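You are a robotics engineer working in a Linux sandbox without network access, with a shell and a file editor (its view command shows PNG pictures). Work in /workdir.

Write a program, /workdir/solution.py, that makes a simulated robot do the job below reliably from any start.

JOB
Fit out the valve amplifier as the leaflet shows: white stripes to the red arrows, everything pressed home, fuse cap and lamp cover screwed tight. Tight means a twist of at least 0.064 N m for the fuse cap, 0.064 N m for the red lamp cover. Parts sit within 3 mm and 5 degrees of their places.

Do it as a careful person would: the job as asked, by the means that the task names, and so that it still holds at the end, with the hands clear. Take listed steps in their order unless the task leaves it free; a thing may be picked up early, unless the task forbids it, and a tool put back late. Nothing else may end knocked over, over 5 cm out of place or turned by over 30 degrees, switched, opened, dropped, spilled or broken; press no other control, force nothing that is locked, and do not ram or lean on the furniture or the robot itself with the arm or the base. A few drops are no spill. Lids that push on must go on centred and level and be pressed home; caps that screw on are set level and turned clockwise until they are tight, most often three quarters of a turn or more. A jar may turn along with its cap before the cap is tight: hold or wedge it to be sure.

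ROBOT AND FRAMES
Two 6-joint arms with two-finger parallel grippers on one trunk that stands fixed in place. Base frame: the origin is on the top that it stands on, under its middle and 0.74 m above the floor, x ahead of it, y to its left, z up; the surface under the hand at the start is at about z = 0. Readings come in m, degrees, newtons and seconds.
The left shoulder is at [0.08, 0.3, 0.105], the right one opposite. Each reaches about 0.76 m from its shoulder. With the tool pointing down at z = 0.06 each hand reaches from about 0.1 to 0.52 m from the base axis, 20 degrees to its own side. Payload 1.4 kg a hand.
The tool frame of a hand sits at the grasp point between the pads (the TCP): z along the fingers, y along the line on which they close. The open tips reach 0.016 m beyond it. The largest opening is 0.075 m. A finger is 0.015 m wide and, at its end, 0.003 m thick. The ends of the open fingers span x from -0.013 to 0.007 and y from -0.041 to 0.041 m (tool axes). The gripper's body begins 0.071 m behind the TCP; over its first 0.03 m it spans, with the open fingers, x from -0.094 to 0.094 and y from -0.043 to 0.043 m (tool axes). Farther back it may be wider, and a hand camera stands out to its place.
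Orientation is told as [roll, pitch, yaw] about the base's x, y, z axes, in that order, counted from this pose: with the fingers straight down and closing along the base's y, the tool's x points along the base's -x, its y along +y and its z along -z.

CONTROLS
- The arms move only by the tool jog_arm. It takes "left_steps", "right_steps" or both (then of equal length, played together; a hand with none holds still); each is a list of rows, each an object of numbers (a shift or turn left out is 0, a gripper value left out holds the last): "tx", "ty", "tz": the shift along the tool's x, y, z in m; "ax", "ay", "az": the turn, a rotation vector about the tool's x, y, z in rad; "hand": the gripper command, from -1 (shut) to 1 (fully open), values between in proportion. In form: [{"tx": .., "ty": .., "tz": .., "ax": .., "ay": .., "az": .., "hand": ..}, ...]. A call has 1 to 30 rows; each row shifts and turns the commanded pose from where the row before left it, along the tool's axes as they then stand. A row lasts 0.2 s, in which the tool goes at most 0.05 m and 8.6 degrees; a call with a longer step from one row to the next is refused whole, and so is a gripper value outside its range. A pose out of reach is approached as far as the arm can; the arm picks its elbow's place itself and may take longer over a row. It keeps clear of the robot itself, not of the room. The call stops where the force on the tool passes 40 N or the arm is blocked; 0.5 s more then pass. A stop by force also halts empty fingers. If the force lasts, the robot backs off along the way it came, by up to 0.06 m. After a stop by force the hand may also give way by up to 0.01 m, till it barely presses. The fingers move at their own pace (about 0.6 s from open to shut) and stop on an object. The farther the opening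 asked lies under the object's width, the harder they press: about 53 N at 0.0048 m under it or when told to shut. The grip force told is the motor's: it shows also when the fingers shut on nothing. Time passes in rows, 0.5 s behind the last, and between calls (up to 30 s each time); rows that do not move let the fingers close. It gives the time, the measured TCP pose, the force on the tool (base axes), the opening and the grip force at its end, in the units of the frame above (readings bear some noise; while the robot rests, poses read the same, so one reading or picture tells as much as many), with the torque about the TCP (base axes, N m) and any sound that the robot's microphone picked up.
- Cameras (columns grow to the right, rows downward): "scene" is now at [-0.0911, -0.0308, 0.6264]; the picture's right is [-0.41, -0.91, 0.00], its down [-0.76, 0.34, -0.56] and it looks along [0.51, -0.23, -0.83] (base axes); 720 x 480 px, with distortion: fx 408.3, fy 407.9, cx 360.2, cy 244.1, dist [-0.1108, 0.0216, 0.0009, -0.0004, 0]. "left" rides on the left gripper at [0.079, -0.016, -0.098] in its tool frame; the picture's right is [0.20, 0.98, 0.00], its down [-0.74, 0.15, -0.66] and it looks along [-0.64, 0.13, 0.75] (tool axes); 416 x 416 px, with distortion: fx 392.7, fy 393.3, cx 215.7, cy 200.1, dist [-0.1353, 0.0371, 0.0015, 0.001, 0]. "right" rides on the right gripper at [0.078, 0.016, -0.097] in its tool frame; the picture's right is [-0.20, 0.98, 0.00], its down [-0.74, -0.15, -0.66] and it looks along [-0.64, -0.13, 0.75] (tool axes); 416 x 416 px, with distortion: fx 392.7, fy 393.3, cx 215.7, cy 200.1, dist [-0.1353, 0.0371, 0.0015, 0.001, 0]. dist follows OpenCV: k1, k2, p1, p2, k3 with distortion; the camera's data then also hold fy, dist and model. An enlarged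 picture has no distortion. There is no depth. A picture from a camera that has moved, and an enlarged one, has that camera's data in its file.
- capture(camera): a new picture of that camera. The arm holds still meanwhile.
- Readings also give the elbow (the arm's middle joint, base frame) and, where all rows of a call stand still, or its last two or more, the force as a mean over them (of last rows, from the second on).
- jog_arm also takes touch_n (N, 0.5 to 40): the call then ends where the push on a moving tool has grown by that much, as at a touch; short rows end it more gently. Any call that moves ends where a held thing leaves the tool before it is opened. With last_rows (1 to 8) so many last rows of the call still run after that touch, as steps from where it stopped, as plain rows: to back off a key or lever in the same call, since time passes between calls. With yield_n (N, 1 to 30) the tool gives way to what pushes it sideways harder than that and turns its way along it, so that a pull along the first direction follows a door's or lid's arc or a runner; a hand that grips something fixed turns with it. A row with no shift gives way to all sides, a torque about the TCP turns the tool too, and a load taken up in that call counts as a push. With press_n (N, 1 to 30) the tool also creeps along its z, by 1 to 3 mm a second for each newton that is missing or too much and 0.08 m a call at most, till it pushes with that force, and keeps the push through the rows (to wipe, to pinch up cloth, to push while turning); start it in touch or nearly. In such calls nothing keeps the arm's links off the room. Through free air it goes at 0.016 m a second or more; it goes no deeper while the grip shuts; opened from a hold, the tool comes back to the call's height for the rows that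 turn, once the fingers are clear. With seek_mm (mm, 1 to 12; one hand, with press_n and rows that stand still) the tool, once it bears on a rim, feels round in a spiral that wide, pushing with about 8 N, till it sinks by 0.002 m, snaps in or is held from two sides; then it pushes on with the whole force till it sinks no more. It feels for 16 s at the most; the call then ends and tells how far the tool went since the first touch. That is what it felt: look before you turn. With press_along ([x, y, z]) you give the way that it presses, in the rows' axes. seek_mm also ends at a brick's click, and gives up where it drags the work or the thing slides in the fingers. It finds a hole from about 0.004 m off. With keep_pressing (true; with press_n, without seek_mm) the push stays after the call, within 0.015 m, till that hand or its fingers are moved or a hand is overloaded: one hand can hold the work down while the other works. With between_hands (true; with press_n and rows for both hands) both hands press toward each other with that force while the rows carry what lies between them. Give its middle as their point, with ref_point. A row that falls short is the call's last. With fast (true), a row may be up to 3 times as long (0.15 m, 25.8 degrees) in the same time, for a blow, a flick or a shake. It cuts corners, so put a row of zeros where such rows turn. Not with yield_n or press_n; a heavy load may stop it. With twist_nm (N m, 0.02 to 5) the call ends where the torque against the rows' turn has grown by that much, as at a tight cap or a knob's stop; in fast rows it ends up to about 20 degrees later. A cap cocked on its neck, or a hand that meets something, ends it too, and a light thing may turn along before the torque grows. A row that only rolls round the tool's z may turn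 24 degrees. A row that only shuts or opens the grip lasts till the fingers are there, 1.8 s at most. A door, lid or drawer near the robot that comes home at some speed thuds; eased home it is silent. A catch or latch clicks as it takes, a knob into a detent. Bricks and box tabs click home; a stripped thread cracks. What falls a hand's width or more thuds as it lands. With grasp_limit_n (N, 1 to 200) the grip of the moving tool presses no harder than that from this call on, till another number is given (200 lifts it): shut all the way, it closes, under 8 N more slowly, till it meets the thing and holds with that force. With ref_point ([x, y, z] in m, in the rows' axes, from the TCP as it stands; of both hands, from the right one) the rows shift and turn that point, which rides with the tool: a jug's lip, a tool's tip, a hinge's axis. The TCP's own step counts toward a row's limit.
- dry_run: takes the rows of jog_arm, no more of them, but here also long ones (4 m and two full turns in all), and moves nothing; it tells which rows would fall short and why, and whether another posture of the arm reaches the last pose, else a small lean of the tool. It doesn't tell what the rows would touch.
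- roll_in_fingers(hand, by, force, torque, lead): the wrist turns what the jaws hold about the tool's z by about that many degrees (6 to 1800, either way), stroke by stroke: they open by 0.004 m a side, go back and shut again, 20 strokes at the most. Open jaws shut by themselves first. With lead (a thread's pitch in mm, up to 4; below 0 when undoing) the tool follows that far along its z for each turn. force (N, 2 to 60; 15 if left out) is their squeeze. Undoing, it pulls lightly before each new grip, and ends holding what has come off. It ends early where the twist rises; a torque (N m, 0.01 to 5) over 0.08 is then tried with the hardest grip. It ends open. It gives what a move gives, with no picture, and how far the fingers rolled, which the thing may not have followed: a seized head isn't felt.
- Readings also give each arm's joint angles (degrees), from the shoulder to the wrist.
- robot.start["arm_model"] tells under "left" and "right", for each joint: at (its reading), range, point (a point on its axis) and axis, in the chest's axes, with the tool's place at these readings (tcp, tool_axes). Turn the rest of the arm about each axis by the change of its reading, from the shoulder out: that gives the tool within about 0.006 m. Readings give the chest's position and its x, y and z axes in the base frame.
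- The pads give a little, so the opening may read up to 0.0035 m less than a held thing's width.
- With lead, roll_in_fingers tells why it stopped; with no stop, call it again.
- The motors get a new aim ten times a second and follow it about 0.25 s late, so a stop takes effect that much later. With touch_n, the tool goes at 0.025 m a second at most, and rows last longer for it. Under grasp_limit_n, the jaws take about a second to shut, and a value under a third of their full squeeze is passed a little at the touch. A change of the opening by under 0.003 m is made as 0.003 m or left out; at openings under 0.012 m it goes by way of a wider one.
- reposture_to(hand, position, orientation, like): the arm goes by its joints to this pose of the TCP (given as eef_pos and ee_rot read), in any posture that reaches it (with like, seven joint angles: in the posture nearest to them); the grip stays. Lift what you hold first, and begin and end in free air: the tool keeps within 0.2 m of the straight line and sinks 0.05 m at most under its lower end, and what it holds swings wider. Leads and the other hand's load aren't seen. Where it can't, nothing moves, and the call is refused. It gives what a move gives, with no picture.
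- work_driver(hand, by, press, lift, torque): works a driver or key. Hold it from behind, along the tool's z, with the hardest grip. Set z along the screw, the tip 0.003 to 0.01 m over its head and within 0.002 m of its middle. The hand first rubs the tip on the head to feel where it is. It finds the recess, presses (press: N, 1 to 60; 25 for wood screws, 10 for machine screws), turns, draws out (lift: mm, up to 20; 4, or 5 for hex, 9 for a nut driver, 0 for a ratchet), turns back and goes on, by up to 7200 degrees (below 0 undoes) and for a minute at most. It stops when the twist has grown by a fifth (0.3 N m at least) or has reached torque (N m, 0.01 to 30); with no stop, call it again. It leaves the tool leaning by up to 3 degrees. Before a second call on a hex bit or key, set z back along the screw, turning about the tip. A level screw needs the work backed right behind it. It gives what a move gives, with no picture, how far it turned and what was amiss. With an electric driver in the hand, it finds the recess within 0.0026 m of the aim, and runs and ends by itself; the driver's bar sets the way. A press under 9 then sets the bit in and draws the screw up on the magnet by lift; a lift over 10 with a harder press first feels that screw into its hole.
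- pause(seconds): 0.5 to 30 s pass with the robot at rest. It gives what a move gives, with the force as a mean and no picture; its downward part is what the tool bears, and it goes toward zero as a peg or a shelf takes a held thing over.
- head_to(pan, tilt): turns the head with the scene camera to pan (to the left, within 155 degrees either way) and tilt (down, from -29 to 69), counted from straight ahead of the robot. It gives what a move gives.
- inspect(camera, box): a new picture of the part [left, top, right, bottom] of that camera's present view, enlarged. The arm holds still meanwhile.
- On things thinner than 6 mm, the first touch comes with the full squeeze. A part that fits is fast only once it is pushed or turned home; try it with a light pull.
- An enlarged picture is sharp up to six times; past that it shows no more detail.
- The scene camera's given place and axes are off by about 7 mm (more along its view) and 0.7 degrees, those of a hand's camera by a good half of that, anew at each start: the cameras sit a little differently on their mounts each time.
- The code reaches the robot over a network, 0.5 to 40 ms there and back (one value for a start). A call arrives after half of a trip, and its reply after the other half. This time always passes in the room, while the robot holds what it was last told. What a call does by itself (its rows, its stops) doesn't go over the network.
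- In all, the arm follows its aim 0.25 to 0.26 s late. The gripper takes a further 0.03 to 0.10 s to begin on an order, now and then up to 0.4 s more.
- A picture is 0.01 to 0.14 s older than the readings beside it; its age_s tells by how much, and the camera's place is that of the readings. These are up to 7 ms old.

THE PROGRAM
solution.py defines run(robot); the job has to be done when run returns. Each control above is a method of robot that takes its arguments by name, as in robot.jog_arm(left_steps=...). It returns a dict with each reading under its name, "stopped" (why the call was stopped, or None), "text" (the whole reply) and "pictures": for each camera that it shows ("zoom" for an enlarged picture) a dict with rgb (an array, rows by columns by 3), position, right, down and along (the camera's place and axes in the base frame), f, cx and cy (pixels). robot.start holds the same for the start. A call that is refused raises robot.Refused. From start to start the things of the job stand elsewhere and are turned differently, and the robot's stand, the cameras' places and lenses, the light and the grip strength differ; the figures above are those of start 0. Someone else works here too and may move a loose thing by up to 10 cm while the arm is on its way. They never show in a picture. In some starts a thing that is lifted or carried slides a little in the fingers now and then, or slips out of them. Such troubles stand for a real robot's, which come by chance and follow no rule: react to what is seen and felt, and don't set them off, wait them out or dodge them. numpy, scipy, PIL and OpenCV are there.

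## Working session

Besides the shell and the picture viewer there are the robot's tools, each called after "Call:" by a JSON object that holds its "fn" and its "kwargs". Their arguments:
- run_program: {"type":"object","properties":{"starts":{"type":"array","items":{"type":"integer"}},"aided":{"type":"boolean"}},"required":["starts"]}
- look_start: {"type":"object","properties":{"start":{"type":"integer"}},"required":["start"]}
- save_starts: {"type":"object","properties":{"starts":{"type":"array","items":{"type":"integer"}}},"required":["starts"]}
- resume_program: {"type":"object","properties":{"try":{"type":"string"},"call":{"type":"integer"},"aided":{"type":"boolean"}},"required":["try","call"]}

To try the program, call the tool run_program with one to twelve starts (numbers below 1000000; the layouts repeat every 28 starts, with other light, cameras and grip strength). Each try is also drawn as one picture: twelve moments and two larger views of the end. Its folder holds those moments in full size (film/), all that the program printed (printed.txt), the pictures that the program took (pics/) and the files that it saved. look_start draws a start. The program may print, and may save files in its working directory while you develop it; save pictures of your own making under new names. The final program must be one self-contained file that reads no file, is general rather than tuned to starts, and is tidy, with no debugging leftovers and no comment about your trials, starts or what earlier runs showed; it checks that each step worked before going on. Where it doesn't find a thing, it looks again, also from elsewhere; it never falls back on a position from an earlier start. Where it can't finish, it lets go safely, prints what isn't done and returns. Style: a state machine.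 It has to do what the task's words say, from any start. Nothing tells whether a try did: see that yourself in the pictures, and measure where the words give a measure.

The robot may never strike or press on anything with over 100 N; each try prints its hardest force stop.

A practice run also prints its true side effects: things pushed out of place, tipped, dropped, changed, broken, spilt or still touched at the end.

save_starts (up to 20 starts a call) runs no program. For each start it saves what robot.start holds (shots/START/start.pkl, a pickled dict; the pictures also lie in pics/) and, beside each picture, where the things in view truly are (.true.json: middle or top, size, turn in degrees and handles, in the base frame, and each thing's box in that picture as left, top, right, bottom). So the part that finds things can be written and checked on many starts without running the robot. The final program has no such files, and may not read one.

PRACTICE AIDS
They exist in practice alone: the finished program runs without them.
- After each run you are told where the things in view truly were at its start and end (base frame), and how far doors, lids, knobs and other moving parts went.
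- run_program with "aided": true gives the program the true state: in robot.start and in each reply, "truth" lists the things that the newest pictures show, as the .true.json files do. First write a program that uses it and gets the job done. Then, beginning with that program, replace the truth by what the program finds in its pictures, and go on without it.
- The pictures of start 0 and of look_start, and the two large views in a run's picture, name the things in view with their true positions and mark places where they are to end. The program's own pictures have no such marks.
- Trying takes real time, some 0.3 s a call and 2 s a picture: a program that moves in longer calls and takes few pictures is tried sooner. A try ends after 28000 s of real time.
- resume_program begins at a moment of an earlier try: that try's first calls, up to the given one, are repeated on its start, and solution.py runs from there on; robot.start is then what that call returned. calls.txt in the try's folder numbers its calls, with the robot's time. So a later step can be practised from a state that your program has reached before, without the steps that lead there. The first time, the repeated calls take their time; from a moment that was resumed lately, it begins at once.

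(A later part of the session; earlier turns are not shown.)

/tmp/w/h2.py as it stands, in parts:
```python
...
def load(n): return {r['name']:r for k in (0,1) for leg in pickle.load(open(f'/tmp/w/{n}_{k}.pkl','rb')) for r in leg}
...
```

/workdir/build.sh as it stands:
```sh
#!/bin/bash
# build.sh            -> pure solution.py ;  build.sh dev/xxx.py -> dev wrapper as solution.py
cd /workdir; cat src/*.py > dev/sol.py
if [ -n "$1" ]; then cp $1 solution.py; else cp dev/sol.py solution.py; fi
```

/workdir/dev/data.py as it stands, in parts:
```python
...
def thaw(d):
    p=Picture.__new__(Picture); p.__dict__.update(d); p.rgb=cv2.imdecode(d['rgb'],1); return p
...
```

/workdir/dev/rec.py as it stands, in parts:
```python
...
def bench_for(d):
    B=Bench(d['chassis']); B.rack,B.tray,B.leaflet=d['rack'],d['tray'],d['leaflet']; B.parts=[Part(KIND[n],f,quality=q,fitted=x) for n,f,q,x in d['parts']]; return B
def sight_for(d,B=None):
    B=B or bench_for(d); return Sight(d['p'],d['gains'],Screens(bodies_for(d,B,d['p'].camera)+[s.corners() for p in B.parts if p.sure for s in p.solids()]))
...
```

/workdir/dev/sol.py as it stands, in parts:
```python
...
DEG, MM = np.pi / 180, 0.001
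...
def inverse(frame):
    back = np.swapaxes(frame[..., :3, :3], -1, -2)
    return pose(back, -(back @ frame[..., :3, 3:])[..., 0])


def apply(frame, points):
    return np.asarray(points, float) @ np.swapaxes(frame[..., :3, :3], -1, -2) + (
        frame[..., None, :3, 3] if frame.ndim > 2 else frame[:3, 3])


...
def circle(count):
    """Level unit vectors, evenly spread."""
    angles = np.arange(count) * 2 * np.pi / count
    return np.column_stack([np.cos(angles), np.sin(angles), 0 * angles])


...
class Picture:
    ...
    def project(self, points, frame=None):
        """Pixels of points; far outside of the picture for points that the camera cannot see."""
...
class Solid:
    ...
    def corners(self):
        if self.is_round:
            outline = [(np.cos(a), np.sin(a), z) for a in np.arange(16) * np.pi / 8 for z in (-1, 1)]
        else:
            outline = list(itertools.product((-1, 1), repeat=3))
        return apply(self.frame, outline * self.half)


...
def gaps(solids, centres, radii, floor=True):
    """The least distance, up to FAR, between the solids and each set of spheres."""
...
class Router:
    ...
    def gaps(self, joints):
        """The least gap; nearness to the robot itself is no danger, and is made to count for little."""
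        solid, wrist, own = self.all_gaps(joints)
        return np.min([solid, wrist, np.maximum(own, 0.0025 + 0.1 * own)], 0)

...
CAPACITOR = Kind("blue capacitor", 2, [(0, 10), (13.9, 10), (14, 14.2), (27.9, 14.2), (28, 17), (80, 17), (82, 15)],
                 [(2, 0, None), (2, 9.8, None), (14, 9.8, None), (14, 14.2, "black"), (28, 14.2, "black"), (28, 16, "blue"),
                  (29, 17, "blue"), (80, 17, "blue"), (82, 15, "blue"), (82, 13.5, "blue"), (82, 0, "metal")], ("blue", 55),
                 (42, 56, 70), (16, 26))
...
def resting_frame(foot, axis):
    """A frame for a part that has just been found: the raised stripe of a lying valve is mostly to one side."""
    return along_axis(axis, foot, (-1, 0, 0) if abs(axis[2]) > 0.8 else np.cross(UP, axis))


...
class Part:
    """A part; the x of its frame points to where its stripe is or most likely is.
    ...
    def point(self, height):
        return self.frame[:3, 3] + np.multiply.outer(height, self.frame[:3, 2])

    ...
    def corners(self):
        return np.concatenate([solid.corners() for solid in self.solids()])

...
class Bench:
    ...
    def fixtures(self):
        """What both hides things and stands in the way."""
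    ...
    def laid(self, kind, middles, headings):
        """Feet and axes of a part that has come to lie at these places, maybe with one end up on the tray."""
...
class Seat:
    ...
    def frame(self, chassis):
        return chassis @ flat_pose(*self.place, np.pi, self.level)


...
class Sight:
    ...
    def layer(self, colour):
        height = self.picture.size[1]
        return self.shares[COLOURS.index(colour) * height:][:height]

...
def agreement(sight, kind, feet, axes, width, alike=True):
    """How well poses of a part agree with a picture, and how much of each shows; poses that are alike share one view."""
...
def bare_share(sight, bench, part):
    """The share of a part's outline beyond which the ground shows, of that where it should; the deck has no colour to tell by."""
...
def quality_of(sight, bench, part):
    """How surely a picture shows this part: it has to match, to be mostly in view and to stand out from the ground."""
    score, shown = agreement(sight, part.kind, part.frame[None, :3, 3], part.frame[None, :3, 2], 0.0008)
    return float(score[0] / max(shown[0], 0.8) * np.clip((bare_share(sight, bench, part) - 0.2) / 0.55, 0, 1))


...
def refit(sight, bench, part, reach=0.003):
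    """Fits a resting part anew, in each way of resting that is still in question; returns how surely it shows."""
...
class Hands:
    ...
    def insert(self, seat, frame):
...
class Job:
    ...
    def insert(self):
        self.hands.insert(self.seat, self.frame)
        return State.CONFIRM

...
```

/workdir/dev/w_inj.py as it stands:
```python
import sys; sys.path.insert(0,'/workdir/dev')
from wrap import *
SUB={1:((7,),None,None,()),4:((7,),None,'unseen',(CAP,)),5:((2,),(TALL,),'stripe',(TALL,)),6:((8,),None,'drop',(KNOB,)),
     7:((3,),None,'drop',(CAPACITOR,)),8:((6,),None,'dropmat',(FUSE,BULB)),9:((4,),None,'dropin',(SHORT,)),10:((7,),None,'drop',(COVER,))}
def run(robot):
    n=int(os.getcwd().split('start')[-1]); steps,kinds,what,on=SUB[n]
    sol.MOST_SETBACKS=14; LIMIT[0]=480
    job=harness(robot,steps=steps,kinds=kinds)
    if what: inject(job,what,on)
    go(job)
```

```bash
cd /workdir; cat src/50_parts.py
```

```text
# ----------------------------------------------------------------------------
# The parts and the bench
# ----------------------------------------------------------------------------

@dataclass(eq=False)
class Kind:
    """A sort of part, round about its z, with the foot at z = 0. The tables are in mm.

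    body:     (height, radius) along its outside
    look:     (height, radius, colour) along the surface that shows, each colour for the stretch up to there
    mark:     colour and height of the patch by which it is spotted
    holds:    the heights at which it can be pinched
    stripe:   the heights between which its white stripe lies
    """

    name: str
    count: int
    body: list
    look: list
    mark: tuple
    holds: tuple
    stripe: tuple = None

    def __post_init__(self):
        self.heights, self.radii = np.array(self.body).T * MM
        self.length, self.radius = self.heights[-1], self.radii.max()
        self.least = 0.42 if self.stripe else 0.5 if self.length > 0.05 else 0.55

    def radius_at(self, height):
        return np.interp(height, self.heights, self.radii)


def valve(name, count, colour, base_top, glass, plates, holds):
    """A valve: pins, a striped base, and clear glass with grey plates and a silvered dome inside."""
    low, high, radius = plates
    top = glass[-1][0]
    look = [(2, 0, None), (2, 9.8, None), (14, 9.8, "grey" if colour == "black" else None), (14, 14, colour), (base_top, 14, colour),
            (base_top, 5, None), (low, 5, None), (low, radius, "grey"), (high, radius, "grey"), (high, 5, "grey"), (top - 9, 5, None),
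            (top - 9, 10, None), (top - 4, 8, "grey"), (top - 2, 0, "grey"), (base_top, 14, None)]
    look += [(height, width - 0.4, "glass") for height, width in glass]
    return Kind(name, count, [(0, 10), (13.9, 10), (14, 14.2), (base_top, 14.2)] + glass, look, (colour, 24), holds,
                (17, base_top - 2))


TALL = valve("tall valve", 2, "black", 33, [(37, 16), (90, 16), (97, 12), (100, 5)], (43, 81, 10.5), (52, 66, 80))
RECTIFIER = valve("rectifier valve", 1, "red", 36, [(78, 19), (96, 13), (106, 12.5), (112, 5)], (47, 92, 9.5), (26, 76, 103))
SHORT = valve("short valve", 3, "brown", 33, [(35, 13.6), (67, 13.6), (73, 10), (76, 4)], (43, 58, 9.5), (25, 46, 58))
CAPACITOR = Kind("blue capacitor", 2, [(0, 10), (13.9, 10), (14, 14.2), (27.9, 14.2), (28, 17), (80, 17), (82, 15)],
                 [(2, 0, None), (2, 9.8, None), (14, 9.8, None), (14, 14.2, "black"), (28, 14.2, "black"), (28, 16, "blue"),
                  (29, 17, "blue"), (80, 17, "blue"), (82, 15, "blue"), (82, 13.5, "blue"), (82, 0, "metal")], ("blue", 55),
                 (42, 56, 70), (16, 26))
SHIELD = Kind("valve shield", 3, [(0, 17.5), (68, 17.2), (70, 15.5)],
              [(68, 0, None), (68, 16.3, "grey"), (0, 16.5, "inside"), (0, 17.5, "steel"), (68, 17.2, "steel"), (70, 15.5, "steel"),
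               (70, 7.5, "steel"), (70, 0, "inside")], ("pale", 35), (22, 40, 56))
KNOB = Kind("cream knob", 4, [(0, 11.5), (2.9, 11.5), (3, 9.6), (17, 8.3)],
            [(9, 0, None), (9, 3, None), (0, 3, None), (0, 11.5, "cream"), (3, 11.5, "cream"), (3, 9.6, "cream"),
             (16, 8.4, "cream"), (17, 7.6, "cream"), (17, 0, "cream")], ("cream", 10), (9, 12))
COVER = Kind("red lamp cover", 1, [(0, 10), (10, 10), (14, 8.3), (19, 7.8), (23, 5.3), (25, 1)],
             [(20, 0, None), (20, 7, "dark"), (0, 7, "dark"), (0, 9.8, "red"), (10, 9.6, "red"), (14, 8.2, "red"),
              (19, 7.7, "red"), (22, 6.2, "red"), (24, 3.8, "red"), (25, 0, "red")], ("red", 12), (7, 16))
CAP = Kind("fuse cap", 1, [(0, 10), (18, 10)],
           [(15, 0, None), (15, 7, "black"), (0, 7, "black"), (0, 9.7, "black"), (16, 9.5, "black"), (18, 8, "black"), (18, 0, "black")],
           ("black", 9), (9, 13))
BULB = Kind("pilot bulb", 1, [(0, 4.3), (12, 4.3), (22, 4.6), (26, 2)],
            [(0, 0, None), (0, 4.3, "brass"), (12, 4.3, "brass"), (14, 4.6, "cream"), (22, 4.6, "cream"), (24.8, 3.2, "cream"),
             (26, 0, "cream")], ("cream", 20), (19,))
FUSE = Kind("white fuse", 1, [(0, 3), (32, 3)],
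            [(0, 0, None), (0, 3.1, "grey"), (6, 3.1, "grey"), (6, 2.9, None), (26, 2.9, "pale"), (26, 3.1, None), (32, 3.1, "grey"),
             (32, 0, "grey")], ("pale", 22), (27,))
KINDS = [CAPACITOR, SHORT, RECTIFIER, COVER, KNOB, SHIELD, BULB, TALL, CAP, FUSE]
STANDERS, SCREWED = (KNOB, CAP, BULB, FUSE), (CAP, COVER)

FUSE_IN_STAND = Kind("fuse in its stand", 1, [(0, 9), (12, 9), (12.1, 3), (32, 3)],
                     [(0, 9, None), (12, 9, "dark"), (12, 4, "dark"), (12, 2.9, None), (26, 2.9, "pale"), (26, 3.1, None),
                      (32, 3.1, "grey"), (32, 0, "grey")], None, ())
FUSE_POST = Kind("fuse holder", 1, [(0, 9.5), (24, 6.6)],
                 [(0, 9.5, None), (17.5, 9.5, "black"), (17.5, 6.6, "black"), (23, 6.6, None), (24, 6.2, "steel"), (24, 3.5, "steel"),
                  (24, 0, "black")], None, ())
LAMP_POST = Kind("lamp holder", 1, [(0, 9.5), (12, 6.5)],
                 [(0, 9.5, None), (6, 9.5, "steel"), (6, 6.5, "steel"), (12, 6.5, "steel"), (12, 0, "steel")], None, ())
SOCKET = Kind("valve socket", 8, [(0, 15.8), (3.5, 15.8)], [], None, ())
SHAFT = Kind("knob shaft", 4, [(0, 5.5), (13, 3)], [], None, ())

STRIPE_ANGLES = np.arange(180) * 2 * DEG


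def resting_frame(foot, axis):
    """A frame for a part that has just been found: the raised stripe of a lying valve is mostly to one side."""
    return along_axis(axis, foot, (-1, 0, 0) if abs(axis[2]) > 0.8 else np.cross(UP, axis))


@dataclass(eq=False)
class Part:
    """A part; the x of its frame points to where its stripe is or most likely is.

    It is fitted if it is to stay in the seat that it is in.
    """

    kind: Kind
    frame: np.ndarray
    quality: float = 0.0
    seat: "Seat" = None
    fitted: bool = False
    oriented: bool = False
    examined: bool = False
    handled: bool = False
    safe: bool = False
    setbacks: int = 0
    shunned: list = field(default_factory=list)
    stripe_seen: bool = False
    no_stripe: np.ndarray = field(default_factory=lambda: np.zeros(len(STRIPE_ANGLES), bool))

    def point(self, height):
        return self.frame[:3, 3] + np.multiply.outer(height, self.frame[:3, 2])

    @property
    def middle(self):
        return self.point(self.kind.length / 2)

    @property
    def stands(self):
        return abs(self.frame[2, 2]) > 0.8

    def move_to(self, foot, axis):
        """Takes a new pose and keeps the spin, unless the part is turned end for end."""
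        if axis @ self.frame[:3, 2] > 0:
            self.frame = along_axis(axis, foot, self.frame[:3, 0])
        else:
            self.frame, self.stripe_seen, self.no_stripe = resting_frame(foot, axis), False, np.zeros_like(self.no_stripe)

    @property
    def sure(self):
        return self.handled or self.quality > self.kind.least

    @property
    def in_rack(self):
        return bool(self.kind.stripe) and self.stands and abs(self.frame[2, 3] - RACK_FOOT) < 0.006

    @property
    def in_stand(self):
        return self.kind is FUSE and self.stands and abs(self.frame[2, 3] - TRAY_TOP) < 0.003

    @property
    def depth(self):
        """How far it has to be drawn straight up to come free."""
        return self.seat.rim - self.seat.level + 0.011 if self.seat else 0.025 * (self.in_rack or self.in_stand)

    def dislike(self, side, joints):
        """A cost for postures near those in which something has gone wrong with this part."""
        return sum(2.5 * np.exp(-(sweep(joints, bad) / 3) ** 2) for arm, bad in self.shunned if arm == side)

    def corners(self):
        return np.concatenate([solid.corners() for solid in self.solids()])

    def solids(self):
        kind = self.kind
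        if kind.stripe:
            return [cylinder(self.frame, 0.0142, 0.002, 0.04), cylinder(self.frame, kind.radius, 0.028, kind.length)]
        return [cylinder(self.frame, kind.radius, 0, kind.length)]

    def spheres(self):
        """Spheres (x, y, z, radius) that fill the part, in its own frame."""
        kind, spheres = self.kind, []
        ball = min(kind.radius / 2, 0.006)
        for height in np.linspace(ball, kind.length - ball, 2 + int(kind.length / 0.022)):
            out = max(kind.radius_at(height) - ball, 0)
            spheres += [(out * x, out * y, height, ball) for x, y, _ in circle(6)]
        return np.array(spheres)


DECK_MIDDLE, DECK_HALF = (0.004, -0.002), (0.095, 0.19)
FUSE_HOLDER, LAMP_HOLDER = (-0.0637, -0.086), (-0.0637, -0.148)
RACK_HALF, RACK_TOP, RACK_FOOT = (0.124, 0.062), 0.022, 0.008
RACK_HOLES = [(x, y) for x in (-0.093, -0.031, 0.031, 0.093) for y in (-0.031, 0.031)]
TRAY_HALF, TRAY_TOP = (0.124, 0.07), 0.008
FUSE_STANDS, STAND_TOP = [(-0.092, 0.04), (-0.092, -0.006)], 0.02
LEAFLET_LEAN, LEAFLET_HEIGHT, LEAFLET_HALF = 30 * DEG, 0.305, 0.21
MAT = (-0.405, -0.5), (0.375, 0.55)


def on_mat(chassis, points, border=0.0):
    flat = apply(inverse(chassis), points)[..., :2]
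    return np.all((flat > np.add(MAT[0], border)) & (flat < np.subtract(MAT[1], border)), -1)


def beside(frame, half, points):
    """How far points lie beside a board."""
    return np.linalg.norm(np.maximum(abs(apply(inverse(frame), points)[..., :2]) - half, 0), axis=-1)


class Bench:
    """The chassis, what stands round it, and the parts that are known. The deck counts as ground once a part has been lost."""

    def __init__(self, chassis):
        self.chassis, self.parts, self.has_lost = chassis, [], False
        self.rack, self.tray = chassis @ flat_pose(0.02, 0.288, 0), chassis @ flat_pose(0.02, -0.3, 0)
        self.leaflet = chassis @ flat_pose(0.18, -0.002, 0)

    @property
    def deck(self):
        return self.chassis @ flat_pose(*DECK_MIDDLE, 0)

    def move_chassis(self, chassis):
        """Takes a better pose of the chassis, and with it of what is so far only known by it."""
        change, self.chassis = chassis @ inverse(self.chassis), chassis
        self.rack, self.tray, self.leaflet = change @ self.rack, change @ self.tray, change @ self.leaflet

    def fixtures(self):
        """What both hides things and stands in the way."""
        chassis = self.chassis
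        sheet = self.leaflet @ pose(axis_turn(1, LEAFLET_LEAN))
        return trunk_solids() + [
            box(self.deck, (-DECK_HALF[0], -DECK_HALF[1], -0.1), (*DECK_HALF, DECK_Z)),
            box(chassis, (0.042, -0.181, 0), (0.087, -0.093, 0.124)), box(chassis, (0.042, 0.131, 0), (0.091, 0.184, 0.105)),
            cylinder(chassis, 0.0095, 0, 0.075, FUSE_HOLDER), cylinder(chassis, 0.0066, 0, 0.081, FUSE_HOLDER),
            cylinder(chassis, 0.0095, 0, 0.0625, LAMP_HOLDER), cylinder(chassis, 0.0066, 0, 0.069, LAMP_HOLDER),
            box(self.rack, (-RACK_HALF[0], -RACK_HALF[1], -0.1), (*RACK_HALF, RACK_TOP)),
            box(self.tray, (-TRAY_HALF[0], -TRAY_HALF[1], -0.1), (*TRAY_HALF, TRAY_TOP)),
            box(sheet, (0, -LEAFLET_HALF, 0), (0.004, LEAFLET_HALF, LEAFLET_HEIGHT)),
            cylinder(chassis, 0.095, -0.1, 0.03, (0.095, 0.505))]

    def obstacles(self, without=()):
        chassis = self.chassis
        room = [box(chassis, (-1, MAT[0][1] - 0.2, 0), (1, MAT[0][1] - 0.005, 1.5)), box(chassis, (MAT[1][0], -1, 0), (0.6, 1.5, 1.5)),
                box(self.leaflet, (0.06, -LEAFLET_HALF, 0), (0.2, LEAFLET_HALF, 0.1)),
                box(chassis, (0.1, 0.68, 0), (0.4, 1.2, 0.28)), cylinder(chassis, 0.06, 0, 0.075, (0.095, 0.505))]
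        room += [cylinder(chassis, 0.003, 0, 0.069, shaft) for shaft in SHAFTS]
        room += [cylinder(self.tray, 0.009, 0, STAND_TOP, stand) for stand in FUSE_STANDS]
        return self.fixtures() + room + [solid for part in self.parts if part not in without for solid in part.solids()]

    def missing(self, kind):
        return kind.count - sum(part.kind is kind and part.sure for part in self.parts)

    def loose(self, kind=None):
        return [part for part in self.parts if not part.fitted and kind in (None, part.kind)]

    def part_in(self, seat):
        return next((part for part in self.parts if part.seat is seat), None)

    def move_rack(self, rack):
        for part in self.parts:
            if part.in_rack:
                part.frame = rack @ inverse(self.rack) @ part.frame
        self.rack = rack

    def ground(self, sight, pixels):
        """Where the rays of these pixels meet the ground."""
        places = sight.picture.on_level(pixels, 0.001)
        for frame, half, top in ((self.tray, TRAY_HALF, TRAY_TOP), (self.rack, RACK_HALF, RACK_TOP)):
            above = sight.picture.on_level(pixels, top + 0.001)
            inside = [np.all(abs(apply(inverse(frame), points)[:, :2]) < np.add(half, 0.002), 1) for points in (above, places)]
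            places = np.where(np.any(inside, 0)[:, None], above, places)
        above = sight.picture.on_level(pixels, DECK_Z + 0.001)
        return np.where(self.has_lost & (beside(self.deck, DECK_HALF, above) == 0)[:, None], above, places)

    def ground_cells(self):
        """Points just above all the open ground."""
        cells = apply(self.chassis, level_grid(*np.transpose(MAT), 0.008, 0.015).reshape(-1, 3))
        cells[:, 2] += np.minimum(self.level_at(cells), DECK_Z if self.has_lost else RACK_TOP)
        return cells[(gaps(self.fixtures(), cells[:, None], 0.005, floor=False) > 0) & (self.chance_of_parts(cells) > 0)]

    def chance_of_parts(self, points):
        """How likely a part is to be at these places: within an arm's reach, and hardly behind the leaflet."""
        reach = np.min([np.linalg.norm(points - arm_root(side), axis=1) for side in SIDES], 0)
        x, y, _ = apply(inverse(self.leaflet), points).T
        chance = (reach < 0.72) * on_mat(self.chassis, points, 0.015) * np.interp(points[:, 0], (0.03, 0.12), (0.0, 1.0))
        return chance * np.where((x > 0) & (abs(y) < LEAFLET_HALF), 0.1, 1.0)

    def level_at(self, points):
        """The height of the mat, the tray, the rack or the deck at these places."""
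        boards = ((self.tray, TRAY_HALF, TRAY_TOP), (self.rack, RACK_HALF, RACK_TOP), (self.deck, DECK_HALF, DECK_Z))
        return np.max([top * (beside(frame, half, points) == 0) for frame, half, top in boards], 0)

    def hole_near(self, point):
        """The bottom of the rack's nearest hole."""
        holes = apply(self.rack, np.insert(RACK_HOLES, 2, RACK_FOOT, axis=1))
        return holes[np.argmin(np.linalg.norm(holes - point, axis=1))]

    def stood(self, kind, place, upright=True):
        """The foot and axis of a part that stands at that place."""
        ground = self.level_at(place)
        ground = RACK_FOOT if kind.stripe and upright and ground == RACK_TOP else ground
        return np.array([*place[:2], ground if upright else ground + kind.length]), UP if upright else -UP

    def rested(self, part, way=1):
        """The foot and axis with which a part rests that is about as it is thought to be, or else the other way round."""
        axis = way * part.frame[:3, 2]
        if part.seat:
            return part.frame[:3, 3], UP
        return self.stood(part.kind, part.middle, axis[2] > 0) if part.stands else self.laid(part.kind, part.middle, heading(axis))

    def laid(self, kind, middles, headings):
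        """Feet and axes of a part that has come to lie at these places, maybe with one end up on the tray."""
        level = np.stack([np.cos(headings), np.sin(headings), 0 * headings], -1)
        along = np.union1d(kind.heights, np.linspace(0, kind.length, 9)) - kind.length / 2
        radii = kind.radius_at(along + kind.length / 2)
        off = beside(self.tray, TRAY_HALF, middles[..., None, :] + along[:, None] * level[..., None, :])
        on_tray = np.where(off < radii, TRAY_TOP + np.sqrt(np.maximum(radii ** 2 - off ** 2, 0)), 0)
        ground = self.level_at(middles)[..., None]
        least = np.maximum(radii + ground * (ground > TRAY_TOP), on_tray)
        rises = np.arange(-12, 13) * DEG * (1 if kind.length > 0.03 else 0.42)
        middle_z = (least[..., None, :] - rises[:, None] * along).max(-1)
        rise = rises[np.argmin(middle_z + 1e-4 * abs(rises), -1)]
        axes = unit(level + rise[..., None] * UP)
        return middles * (1, 1, 0) + middle_z.min(-1)[..., None] * UP - axes * kind.length / 2, axes


@dataclass(eq=False)
class Seat:
    """A place on the chassis, in the leaflet's step.

    A part's foot has to pass the ledges, of which the first is the rim, finds its way in from as far off as the play,
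    and is let go at the level, from where it may still drop. The camera sees both best when the foot is
    as high as the view over the rim. Where there is a slide, the part is slid in aslant from so far off;
    it is below zero if the part has the hole.
    """

    step: int
    kind: Kind
    place: tuple
    ledges: tuple
    level: float
    play: float
    snaps: bool = False
    holder: Kind = None
    view: float = 0.012
    drop: float = 0.0
    slide: float = 0.0
    slant: float = 12 * DEG
    done: bool = False
    redone: bool = False
    setbacks: int = 0

    @property
    def rim(self):
        return self.ledges[0]

    @property
    def lift(self):
        return self.rim - self.level + self.view

    def frame(self, chassis):
        return chassis @ flat_pose(*self.place, np.pi, self.level)


def leaflet_seats():
    sockets = [(2, TALL, BACK_SOCKETS[0]), (2, TALL, BACK_SOCKETS[1]), (2, RECTIFIER, BACK_SOCKETS[2])]
    sockets += [(3, CAPACITOR, place) for place in FRONT_SOCKETS[3:]] + [(4, SHORT, place) for place in FRONT_SOCKETS[:3]]
    seats = [Seat(step, kind, place, (SOCKET_Z,), 0.045, 0.0013, True, SOCKET) for step, kind, place in sockets]
    seats += [Seat(5, SHIELD, place, (0.045 + SHORT.length, 0.078, SOCKET_Z), 0.055, 0.0013, True) for place in FRONT_SOCKETS[:3]]
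    seats += [Seat(6, FUSE, FUSE_HOLDER, (0.081,), 0.063, 0.0005, holder=FUSE_POST, view=0.018, drop=0.006, slide=0.0022),
              Seat(6, BULB, LAMP_HOLDER, (0.069,), 0.06, 0.0007, holder=LAMP_POST, view=0.022, drop=0.003, slide=0.0022),
              Seat(7, CAP, FUSE_HOLDER, (0.09, 0.082), 0.078, 0.0007, holder=FUSE_POST, view=0.018),
              Seat(7, COVER, LAMP_HOLDER, (0.083, 0.07), 0.066, 0.0007, holder=LAMP_POST, view=0.018)]
    return seats + [Seat(8, KNOB, place, (0.0685,), 0.059, 0.001, True, SHAFT, slide=-0.0022) for place in SHAFTS]
```

```bash
cd /workdir; cat dev/wrap.py; cat dev/w_all.py; cat dev/rec.py; cat /tmp/w/f1.py
```

```text
"""Dev harness: logs states, saves annotated pictures and a record of looks."""
import sys,time,pickle,warnings,traceback,os; sys.path.insert(0,'/workdir/dev'); warnings.simplefilter('ignore')
import sol
from sol import *
np.set_printoptions(precision=1,suppress=True,linewidth=220)
_f=open('log.txt','w'); _t=time.time(); J=[None]; TR=[[]]; TC=[None]; N=[0]; LIMIT=[1500]
def L(*a): print('%4.0f'%(J[0].rig.reply['clock'] if J[0] else 0),*a,file=_f,flush=True)
def extra(r): return ' | '.join(l for l in r['text'].split('\n') if not l.startswith(('left_','right_','chest','head','clock','left joints','right joints','truth')))
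def around(obj,name,after=None,before=None):
    f=getattr(obj,name)
    def g(*a,**k):
        s=before(*a,**k) if before else None
        r=f(*a,**k)
        if after: after(r,s,*a,**k)
        return r
    setattr(obj,name,g)
def ch(p): return apply(inverse(J[0].bench.chassis),p)*1000
def truth_of(part):
    if TC[0] is None or J[0].bench is None: return None
    G=J[0].bench.chassis@inverse(TC[0]); T=[(apply(G,t['centre']),t) for t in TR[0] if t['name']==part.kind.name and 'centre' in t]
    if not T: return None
    c,t=min(T,key=lambda e:np.linalg.norm(e[0]-part.middle)); return c,wrap(t.get('yaw',0)*DEG+heading(G[:3,0])),t.get('tilt')
def vs(part):
    t=truth_of(part)
    return '' if t is None else 'err %s tyaw %.0f/%.0f ttilt %s'%((part.middle-t[0])*1000,t[1]/DEG,heading(part.frame[:3,0 if part.stands else 2])/DEG,t[2])
def line(im,p,pts,col,closed=False):
    px=p.project(pts)
    if px.min()>-3000: cv2.polylines(im,[np.round((px*2+.5)*16).astype(np.int32)],closed,col,1,cv2.LINE_AA,4)
def outline(im,p,kind,frame,col):
    for h in (0,kind.length) if not kind.stripe else (.002,.014,.033,kind.length):
        line(im,p,apply(frame,kind.radius_at(h)*circle(24)+h*UP),col,True)
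    if kind.stripe: line(im,p,apply(frame,[(.0143,0,.012),(.0143,0,.016)]),(0,0,255))
def shot(tag,sight,part,**k):
    N[0]+=1; p=sight.picture; im=cv2.resize(p.rgb[...,::-1].copy(),None,fx=2,fy=2,interpolation=cv2.INTER_CUBIC)
    outline(im,p,part.kind,part.frame,(0,255,0)); cv2.putText(im,'%d %s %s'%(N[0],tag,part.kind.name),(5,22),0,.7,(0,255,255),2)
    os.makedirs('m',exist_ok=True); cv2.imwrite('m/%03d.jpg'%N[0],im); rig=J[0].rig; B=J[0].bench
    d=dict(p.__dict__); d['rgb']=cv2.imencode('.png',p.rgb)[1]
    pickle.dump(dict(tag=tag,pic=d,kind=part.kind.name,frame=part.frame,truth=truth_of(part),gains=J[0].eyes.gains[p.camera],joints={s:rig.joints(s) for s in SIDES},width={s:rig.width(s) for s in SIDES},
      chassis=B.chassis,rack=B.rack,tray=B.tray,leaflet=B.leaflet,parts=[(q.kind.name,q.frame,q.quality,q.fitted) for q in B.parts if q is not part],**k),open('m/%03d.pkl'%N[0],'wb'))
    return '#%d'%N[0]
def harness(robot,steps=None,kinds=None):
    job=Job(robot); J[0]=job; rig=job.rig
    if steps:
        for s in job.seats: s.done=s.step not in steps or bool(kinds and s.kind not in kinds)
    FO=lambda side:np.array(rig.reply[side+'_contact_force'])
    def jogged(side,joints,*a,**k): Q['jog']=np.reshape(joints,(-1,6))
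    around(rig,'jog',before=jogged)
    def called(r,s,control,**k):
        if 'truth' in r and control in('capture','inspect'):
            TR[0]=r['truth']
            for t in r['truth']:
                if t['name']=='amplifier chassis': TC[0]=flat_pose(*t['centre'][:2],(t['yaw']+90)*DEG)@pose(place=(-.0045,.002,0))
        if r.get('stopped') or 'heard' in r['text'] or 'out of reach' in r['text']: L('   !',control,extra(r)[:300])
        if 'out of reach' in r['text'] and control=='jog_arm': L('     rows',np.round(Q['jog'][::3]/DEG).astype(int).tolist())
    around(rig,'call',called)
    for st in State:
        if st is State.DONE: continue
        def make(st,f):
            def g():
                t=time.process_time()
                if rig.reply['clock']>LIMIT[0] and st is State.CHOOSE: L('TIME LIMIT'); return State.FINISH
                if rig.reply['clock']>LIMIT[0]+150: raise RuntimeError('time limit')
                try: r=f()
                except Trouble as e: L('TROUBLE in',st.value,':',e); raise
                B=job.bench; x=''
                if st in(State.SURVEY,State.SEARCH): x=str([(k.name,int(B.missing(k))) for k in KINDS if B.missing(k)])+' unseen %d'%len(job.eyes.unseen)
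                if st is State.CHOOSE and r is State.APPROACH: x='=== %s at %s stands %d may_seat %d cost %.1f %s'%(job.part.kind.name,ch(job.part.middle),job.part.stands,job.may_seat,job.pick.cost,job.pick.side)
                if st is State.CARRY: x='-> %s %s'%('SEAT' if isinstance(job.place,Seat) else 'hole' if isinstance(job.place,Hole) else 'stand' if job.frame[2,2]>.8 else 'lay',ch(job.frame[:3,3]))+' toolz %s'%(rig.tool(job.arms.side)[:3,2]*100)
                L(st.value,'cpu %.1f'%(time.process_time()-t),x); return r
            return g
        setattr(job,st.value,make(st,getattr(job,st.value)))
    def refitted(r,s,sight,bench,part,*a):
        if sight.picture.camera!='scene' and part is job.part: L('   check',shot('check',sight,part,prior=s),'q %.2f'%r,'moved',(part.frame[:3,3]-s[:3,3])*1000,'stripe',int(part.stripe_seen),'or',int(part.oriented),vs(part))
    around(sol,'refit',refitted,lambda sight,bench,part,*a:part.frame.copy())
    Q={}
    _fs=sol.find_stripe
    def held(r,s,sight,part,tool):
        Q.update(held=r)
        if r<.5*part.kind.least: L('   MISTAKEN',shot('hand',sight,part,prior=part.frame,level=None),'q %.2f'%r,vs(part))
    around(sol,'fit_held',held); around(sol,'find_stripe',lambda r,s,*a:Q.update(stripe=r))
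    around(Eyes,'register',lambda r,s,*a:Q.update(reg=r))
    around(Eyes,'give_up',lambda r,s,e,part:L('   GIVE UP',part.kind.name,ch(part.middle)))
    around(rig.calibration,'take_in_level',lambda r,s,p,point,level:L('   level %.1f'%((point[2]-level)*1000),'->',(apply(r,point)-point)*1000))
    def looked(r,s,eyes,target=None,level=None):
        part=eyes.arms.held; d=step_between(s,eyes.arms.grip)
        L('   inhand',shot('hand',r,part,prior=rig.tool(eyes.arms.side)@s,level=level),'q %.2f'%Q['held'],'reg',Q['reg'],'stripe',int(Q.get('stripe',0)),'d',d[:3]*1000,d[3:]/DEG,'foot',ch(part.frame[:3,3]),vs(part))
    around(Eyes,'look_in_hand',looked,lambda eyes,*a,**k:eyes.arms.grip.copy())
    around(Eyes,'find_holder',lambda r,s,eyes,sight,kind,place:L('   holder',ch(r),'d',(r-place)*1000))
    around(sol,'rack_holes',lambda r,s,*a:Q.update(holes=len(r[0])))
    def racked(r,s,eyes,sight,doubt):
        B=job.bench; c=sight.picture.camera; d=(sight.picture.frame@inverse(s[1]))
        L('   rack',c,'n',Q['holes'],r,'el %.0f'%(np.arcsin(-sight.picture.frame[2,2])/DEG),'d',(B.rack[:2,3]-s[0][:2,3])*1000,'%.1f'%(heading((inverse(s[0])@B.rack)[:3,0])/DEG),'cam moved',(apply(d,B.rack[:3,3])-B.rack[:3,3])*1000,Rotation.from_matrix(d[:3,:3]).as_rotvec()/DEG)
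    around(Eyes,'find_rack',racked,lambda eyes,sight,doubt:(job.bench.rack.copy(),sight.picture.frame.copy()))
    around(rig,'push',lambda r,s,side,point,force:L('   push',force,'foot',ch(apply(rig.tool(side),point)),'F',FO(side)))
    around(sol,'pinched',None,lambda *a:sys._getframe(2).f_code.co_name=='take' and L('   take w %.1f'%(rig.width(job.pick.side)*1000),'miss',(rig.tool(job.pick.side)-job.pick.tool)[:3,3]*1000,'F',FO(job.pick.side),'toolz',job.pick.tool[:3,2]*100,'lean %.0f'%(np.arccos(-job.pick.tool[:3,2]@job.part.frame[:3,2])/DEG)))
    around(Hands,'settle_at',lambda r,s,h,tool,*a:rig.reply['clock']-s>2.4 and L('   settled in %.1f s'%(rig.reply['clock']-s),(rig.tool(job.arms.side)-tool)[:3,3]*1000),lambda *a:rig.reply['clock'])
    around(sol,'fit_near',lambda r,s,sight,*a:Q.update(near=r,sight=sight))
    def confirmed(r,s,eyes,part):
        f,m=Q['near']; x=''; p=Part(part.kind,f.copy())
        if part.kind.stripe: x='stripe %d %.1f'%(_fs(Q['sight'],p),wrap(heading(p.frame[:3,0])-heading(job.bench.chassis[:3,0])-np.pi)/DEG)
        t=truth_of(part)
        if t and part.kind.stripe: x+=' TRUEYAW %.1f'%(wrap(t[1]-heading(job.bench.chassis[:3,0]))/DEG)
        L('   CONFIRM',shot('confirm',Q['sight'],p,prior=part.frame),part.kind.name,'q %.2f'%m,'d',(f[:3,3]-part.frame[:3,3])*1000,'tilt %.1f'%(np.arccos(f[2,2])/DEG),vs(part),x)
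    around(Eyes,'find_seated',confirmed)
    foot=lambda:ch(apply(rig.tool(job.arms.side),job.arms.grip[:3,3]))
    around(Hands,'slide_in',lambda r,s,h,place,frame,way:L('   slide',way,'->',r,'foot',foot(),'aim',ch(frame[:3,3])))
    around(Hands,'lower_in',lambda r,s,h,place,frame:L('   lower ->',r,'foot',foot(),'aim',ch(frame[:3,3])))
    around(Hands,'touch_rim',lambda r,s,h,place,frame:L('   touch_rim ->',r,'foot',foot(),'aim',ch(frame[:3,3])))
    around(Hands,'stir',None,lambda h,frame,height,radius:L('   stir %.1f from'%(radius*1000),foot(),'F',FO(job.arms.side)))
    around(Descent,'hover_at',lambda r,s,d,*a:L('   hover miss',d.miss()*1000))
    around(rig,'twist',lambda r,s,side:L('   twist %.2f'%r,'w %.1f'%(rig.width(side)*1000),'z %.1f'%(rig.tool(side)[2,3]*1000),'F',FO(side)))
    around(rig,'would_reach',lambda r,s,side,tool:r or L('   would not reach',side,own_arm_gaps(side,joints_for(side,tool))*1000))
    return job
def go(job):
    try: job.run()
    except Exception: L(traceback.format_exc()); print('CRASH')
    L('END real %.0f cpu %.0f'%(time.time()-_t,time.process_time()))
def inject(job,what,kinds):
    """practice-only faults: what in unseen/stripe/drop/dropmat/dropin"""
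    left={k:2 if what=='unseen' else 1 for k in kinds}; rig=job.rig
    def due():
        if job.part and left.get(job.part.kind,0)>0: left[job.part.kind]-=1; L('INJECT',what); return True
    def drop():
        s=job.arms.side; rig.set_fingers(s,rig.width(s)+.012); rig.call('pause',seconds=1); rig.glide(s,shifted(rig.tool(s),.03*UP)); rig.set_fingers(s,0)
    if what in('unseen','stripe'):
        f=Eyes.find_seated
        def g(e,part):
            r=f(e,part)
            if what=='unseen': return None if due() else r
            if r and r.stripe_seen and rig.latches()>0 and due(): r.frame=r.frame@spun(6*DEG)
            return r
        Eyes.find_seated=g
    elif what=='dropin': around(Hands,'press_home',None,lambda *a:due() and (drop(),job.hands.make_sure_of_hold()))
    elif what=='drop': around(Hands,'insert',None,lambda *a:due() and drop())
    elif what=='dropmat': around(job,'carry',None,lambda *a:due() and (drop(),job.hands.make_sure_of_hold()))
import sys; sys.path.insert(0,'/workdir/dev')
from wrap import *
SUB={17:(8,)}
def run(robot):
    n=int(os.getcwd().split('start')[-1])
    sol.MOST_SETBACKS=12 if n in SUB else 25; LIMIT[0]=420 if n in SUB else 2700
    go(harness(robot,steps=SUB.get(n)))
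from data import *
KIND={k.name:k for k in KINDS+[FUSE_POST,LAMP_POST]}
def recs(pattern,tags=None,kinds=None):
    out=[]
    for f in sorted(glob.glob('/workdir/runs/'+pattern+'/m/*.pkl')):
        d=pickle.load(open(f,'rb'))
        if (tags and d['tag'] not in tags) or (kinds and not any(k in d['kind'] for k in kinds)): continue
        d['p']=thaw(d['pic']); d['name']=f.split('/')[3].replace('start','')+'#'+f[-7:-4]; out.append(d)
    return out
def bench_for(d):
    B=Bench(d['chassis']); B.rack,B.tray,B.leaflet=d['rack'],d['tray'],d['leaflet']; B.parts=[Part(KIND[n],f,quality=q,fitted=x) for n,f,q,x in d['parts']]; return B
def sight_for(d,B=None):
    B=B or bench_for(d); return Sight(d['p'],d['gains'],Screens(bodies_for(d,B,d['p'].camera)+[s.corners() for p in B.parts if p.sure for s in p.solids()]))
def unroll(p,frame,zr,half,res=.00008):
    """picture resampled on the plane through the axis that faces the camera"""
    F=along_axis(frame[:3,2],frame[:3,3],p.frame[:3,3]-frame[:3,3])
    z,y=np.meshgrid(np.arange(*zr,res),np.arange(-half,half,res))
    return np.ascontiguousarray(sample(p.rgb,p.project(apply(F,np.stack([0*y,y,z],-1))))[...,::-1])
def overlay(d,kind,frame,s,size=460,text=''):
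    p=d['p']; loc,_=CONTOURS[kind].edges(apply(inverse(frame),p.frame[:3,3]),max(kind.radius/MM/14,.4)); P=apply(frame,loc); ok=s.sees(P); px=p.project(P[ok] if ok.any() else P)
    c=(px.min(0)+px.max(0))/2; k=size/(np.ptp(px,axis=0).max()*1.15+10); M=np.array([[k,0,size/2-k*c[0]],[0,k,size/2-k*c[1]]])
    im=cv2.warpAffine(p.rgb[...,::-1].copy(),M,(size,size),flags=cv2.INTER_CUBIC); im=(255*(im/255)**.75).astype(np.uint8)
    for x in (px-c)*k+size/2: cv2.circle(im,tuple(np.round(x*16).astype(int)),12,(0,255,0),-1,cv2.LINE_AA,4)
    cv2.putText(im,d['name']+' '+text,(3,14),0,.45,(0,255,255)); return im
def shape_of(d):
    k=KIND[d['kind']]; return FUSE_IN_STAND if k is FUSE and abs(d['frame'][2,3]-TRAY_TOP)<.003 and d['tag']!='hand' else k
import sys; sys.path.insert(0,'/workdir/dev')
from rec import *
import sol
d=pickle.load(open(f'/workdir/runs/039_start7/m/018.pkl','rb')); d['p']=thaw(d['pic']); d['name']='x'
B=bench_for(d); s=sight_for(d,B); K=CAPACITOR
print('chassis',B.chassis[:3,3]*1000,'leaflet',apply(inverse(B.chassis),B.leaflet[:3,3])*1000)
px=s.picture.project(np.array([.691,-.027,.017])); print(px, spots(s,B,K))
pl=B.ground(s,px[None]); print(apply(inverse(B.chassis),pl)*1000,on_mat(B.chassis,pl),s.sees(pl))
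solids=B.fixtures()
for p in [px,px+(-8,8),px+(-15,10)]:
    part=explain(s,B,K,p,solids)
    if part: print(apply(inverse(B.chassis),part.middle)*1000,heading(part.frame[:3,2])/DEG,'q',part.quality,'bare',bare_share(s,B,part),agreement(s,K,part.frame[None,:3,3],part.frame[None,:3,2],.0008),refit(s,B,part))
    else: print(None)
```

```bash
cd /workdir; export OMP_NUM_THREADS=1 OPENBLAS_NUM_THREADS=1; cat > /tmp/w/f2.py <<'E'
import sys; sys.path.insert(0,'/workdir/dev')
from rec import *
import sol
d=pickle.load(open(f'/workdir/runs/039_start7/m/018.pkl','rb')); d['p']=thaw(d['pic']); d['name']='x'
B=bench_for(d); s=sight_for(d,B); K=CAPACITOR
print(s.picture.camera, apply(inverse(B.chassis),s.eye)*1000)
im=cv2.resize(d['p'].rgb[...,::-1].copy(),None,fx=2,fy=2,interpolation=cv2.INTER_CUBIC)
for yaw in (124,304):
    f,a=B.laid(K,np.array([.691,-.027,.017]),np.array(yaw*DEG))
    part=Part(K,resting_frame(f,a))
    print(yaw,agreement(s,K,part.frame[None,:3,3],part.frame[None,:3,2],.0008),bare_share(s,B,part),quality_of(s,B,part),'gaps',gaps(B.fixtures(),part.point(np.array([.35,.5,.8])*K.length),.4*K.radius,floor=False))
    px=s.picture.project(part.corners())
    for x in px: cv2.circle(im,tuple((x*2).astype(int)),2,(0,255,0),-1)
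    print(refit(s,B,part),part.middle)
lay=cv2.cvtColor(cv2.resize(s.layer('blue'),None,fx=2,fy=2),cv2.COLOR_GRAY2BGR)
g=cv2.cvtColor(cv2.resize(s.layer('ground'),None,fx=2,fy=2),cv2.COLOR_GRAY2BGR)
cv2.imwrite('/tmp/a.png',cv2.resize(np.hstack([im,lay,g]),None,fx=.7,fy=.7))
E
rm -f /tmp/a.png; ./build.sh dev/w_inj.py; python3 /tmp/w/f2.py; grep -n "capacitor\|GIVE\|TROUBLE" runs/039_start7/log.txt | head -40
```

```text
right [ 65.  294.8 202.5]
124 (array([0.1], dtype=float32), array([1.])) 0.32992327 0.014897500177223577 gaps 0.06
0.05625463303761759 [ 0.7 -0.   0. ]
304 (array([-0.1], dtype=float32), array([1.])) 0.271526 -0.01745180279671965 gaps 0.06
0.05625463303755575 [ 0.7 -0.   0. ]
5:  46 choose cpu 1.1 === blue capacitor at [251.  317.7  17.8] stands 0 may_seat 1 cost 3.1 left
8:  78 TROUBLE in approach : the blue capacitor does not show from above the hold
11:  78 choose cpu 1.1 === blue capacitor at [143.3  16.4  17.4] stands 0 may_seat 1 cost 3.8 right
23: 108 choose cpu 1.0 === blue capacitor at [-261.1 -374.9   17. ] stands 0 may_seat 1 cost 2.1 right
44: 149 choose cpu 1.0 === blue capacitor at [-70.7 259.6  49. ] stands 1 may_seat 1 cost 0.4 right
55: 168 TROUBLE in insert : the blue capacitor has slipped out of the fingers
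57: 173    CONFIRM #15 blue capacitor q 0.53 d [-0.4  0.2  1.6] tilt 0.6  stripe 1 -0.2
60: 178    CONFIRM #16 blue capacitor q 0.62 d [-0.3  1.1  2.9] tilt 0.7  stripe 0 0.0
66: 191    CONFIRM #17 blue capacitor q 0.61 d [-0.4  1.2  2.2] tilt 0.6  stripe 0 0.0
68: 191 choose cpu 0.6 === blue capacitor at [251.9 318.3  18.2] stands 0 may_seat 1 cost 3.4 left
70: 195    GIVE UP blue capacitor [251.9 318.3  18.2]
71: 195 TROUBLE in approach : no blue capacitor shows where it was expected
73: 199 search cpu 1.3 [('blue capacitor', 1), ('rectifier valve', 1)] unseen 743
74: 202 search cpu 0.5 [('blue capacitor', 1), ('rectifier valve', 1)] unseen 633
75: 208 search cpu 0.6 [('blue capacitor', 1), ('rectifier valve', 1)] unseen 562
76: 210 search cpu 0.4 [('blue capacitor', 1), ('rectifier valve', 1)] unseen 519
77: 214 search cpu 0.5 [('blue capacitor', 1), ('rectifier valve', 1)] unseen 476
78: 217 search cpu 0.6 [('blue capacitor', 1), ('rectifier valve', 1)] unseen 434
79: 219    GIVE UP valve shield [105.3 298.7  39.4]
80: 219 search cpu 0.7 [('blue capacitor', 1), ('rectifier valve', 1), ('valve shield', 1)] unseen 494
81: 222 search cpu 4.3 [('blue capacitor', 1), ('rectifier valve', 1), ('valve shield', 1)] unseen 418
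82: 232 search cpu 0.6 [('blue capacitor', 1), ('rectifier valve', 1), ('valve shield', 1)] unseen 376
83: 238 search cpu 0.6 [('blue capacitor', 1), ('rectifier valve', 1), ('valve shield', 1)] unseen 364
84: 244 search cpu 0.9 [('blue capacitor', 1), ('valve shield', 1)] unseen 351
85: 250 search cpu 0.4 [('blue capacitor', 1), ('valve shield', 1)] unseen 336
86: 255 search cpu 0.7 [('blue capacitor', 1), ('valve shield', 1)] unseen 229
87: 261 search cpu 0.4 [('blue capacitor', 1), ('valve shield', 1)] unseen 217
88: 261 search cpu 0.2 [('blue capacitor', 1), ('valve shield', 1)] unseen 151
91: 274 survey cpu 5.3 [('blue capacitor', 1), ('valve shield', 1)] unseen 1002
92: 281 search cpu 0.6 [('blue capacitor', 1), ('valve shield', 1)] unseen 871
93: 284 search cpu 0.7 [('blue capacitor', 1)] unseen 778
94: 287 search cpu 0.7 [('blue capacitor', 1)] unseen 703
95: 289 search cpu 0.7 [('blue capacitor', 1)] unseen 637
96: 293 search cpu 0.5 [('blue capacitor', 1)] unseen 582
97: 296 search cpu 0.7 [('blue capacitor', 1)] unseen 522
98: 299 search cpu 0.5 [('blue capacitor', 1)] unseen 485
99: 301 search cpu 0.8 [('blue capacitor', 1)] unseen 466
100: 308 search cpu 0.7 [('blue capacitor', 1)] unseen 415
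101: 312 search cpu 0.8 [('blue capacitor', 1)] unseen 289
102: 319 search cpu 0.8 [('blue capacitor', 1)] unseen 281
```

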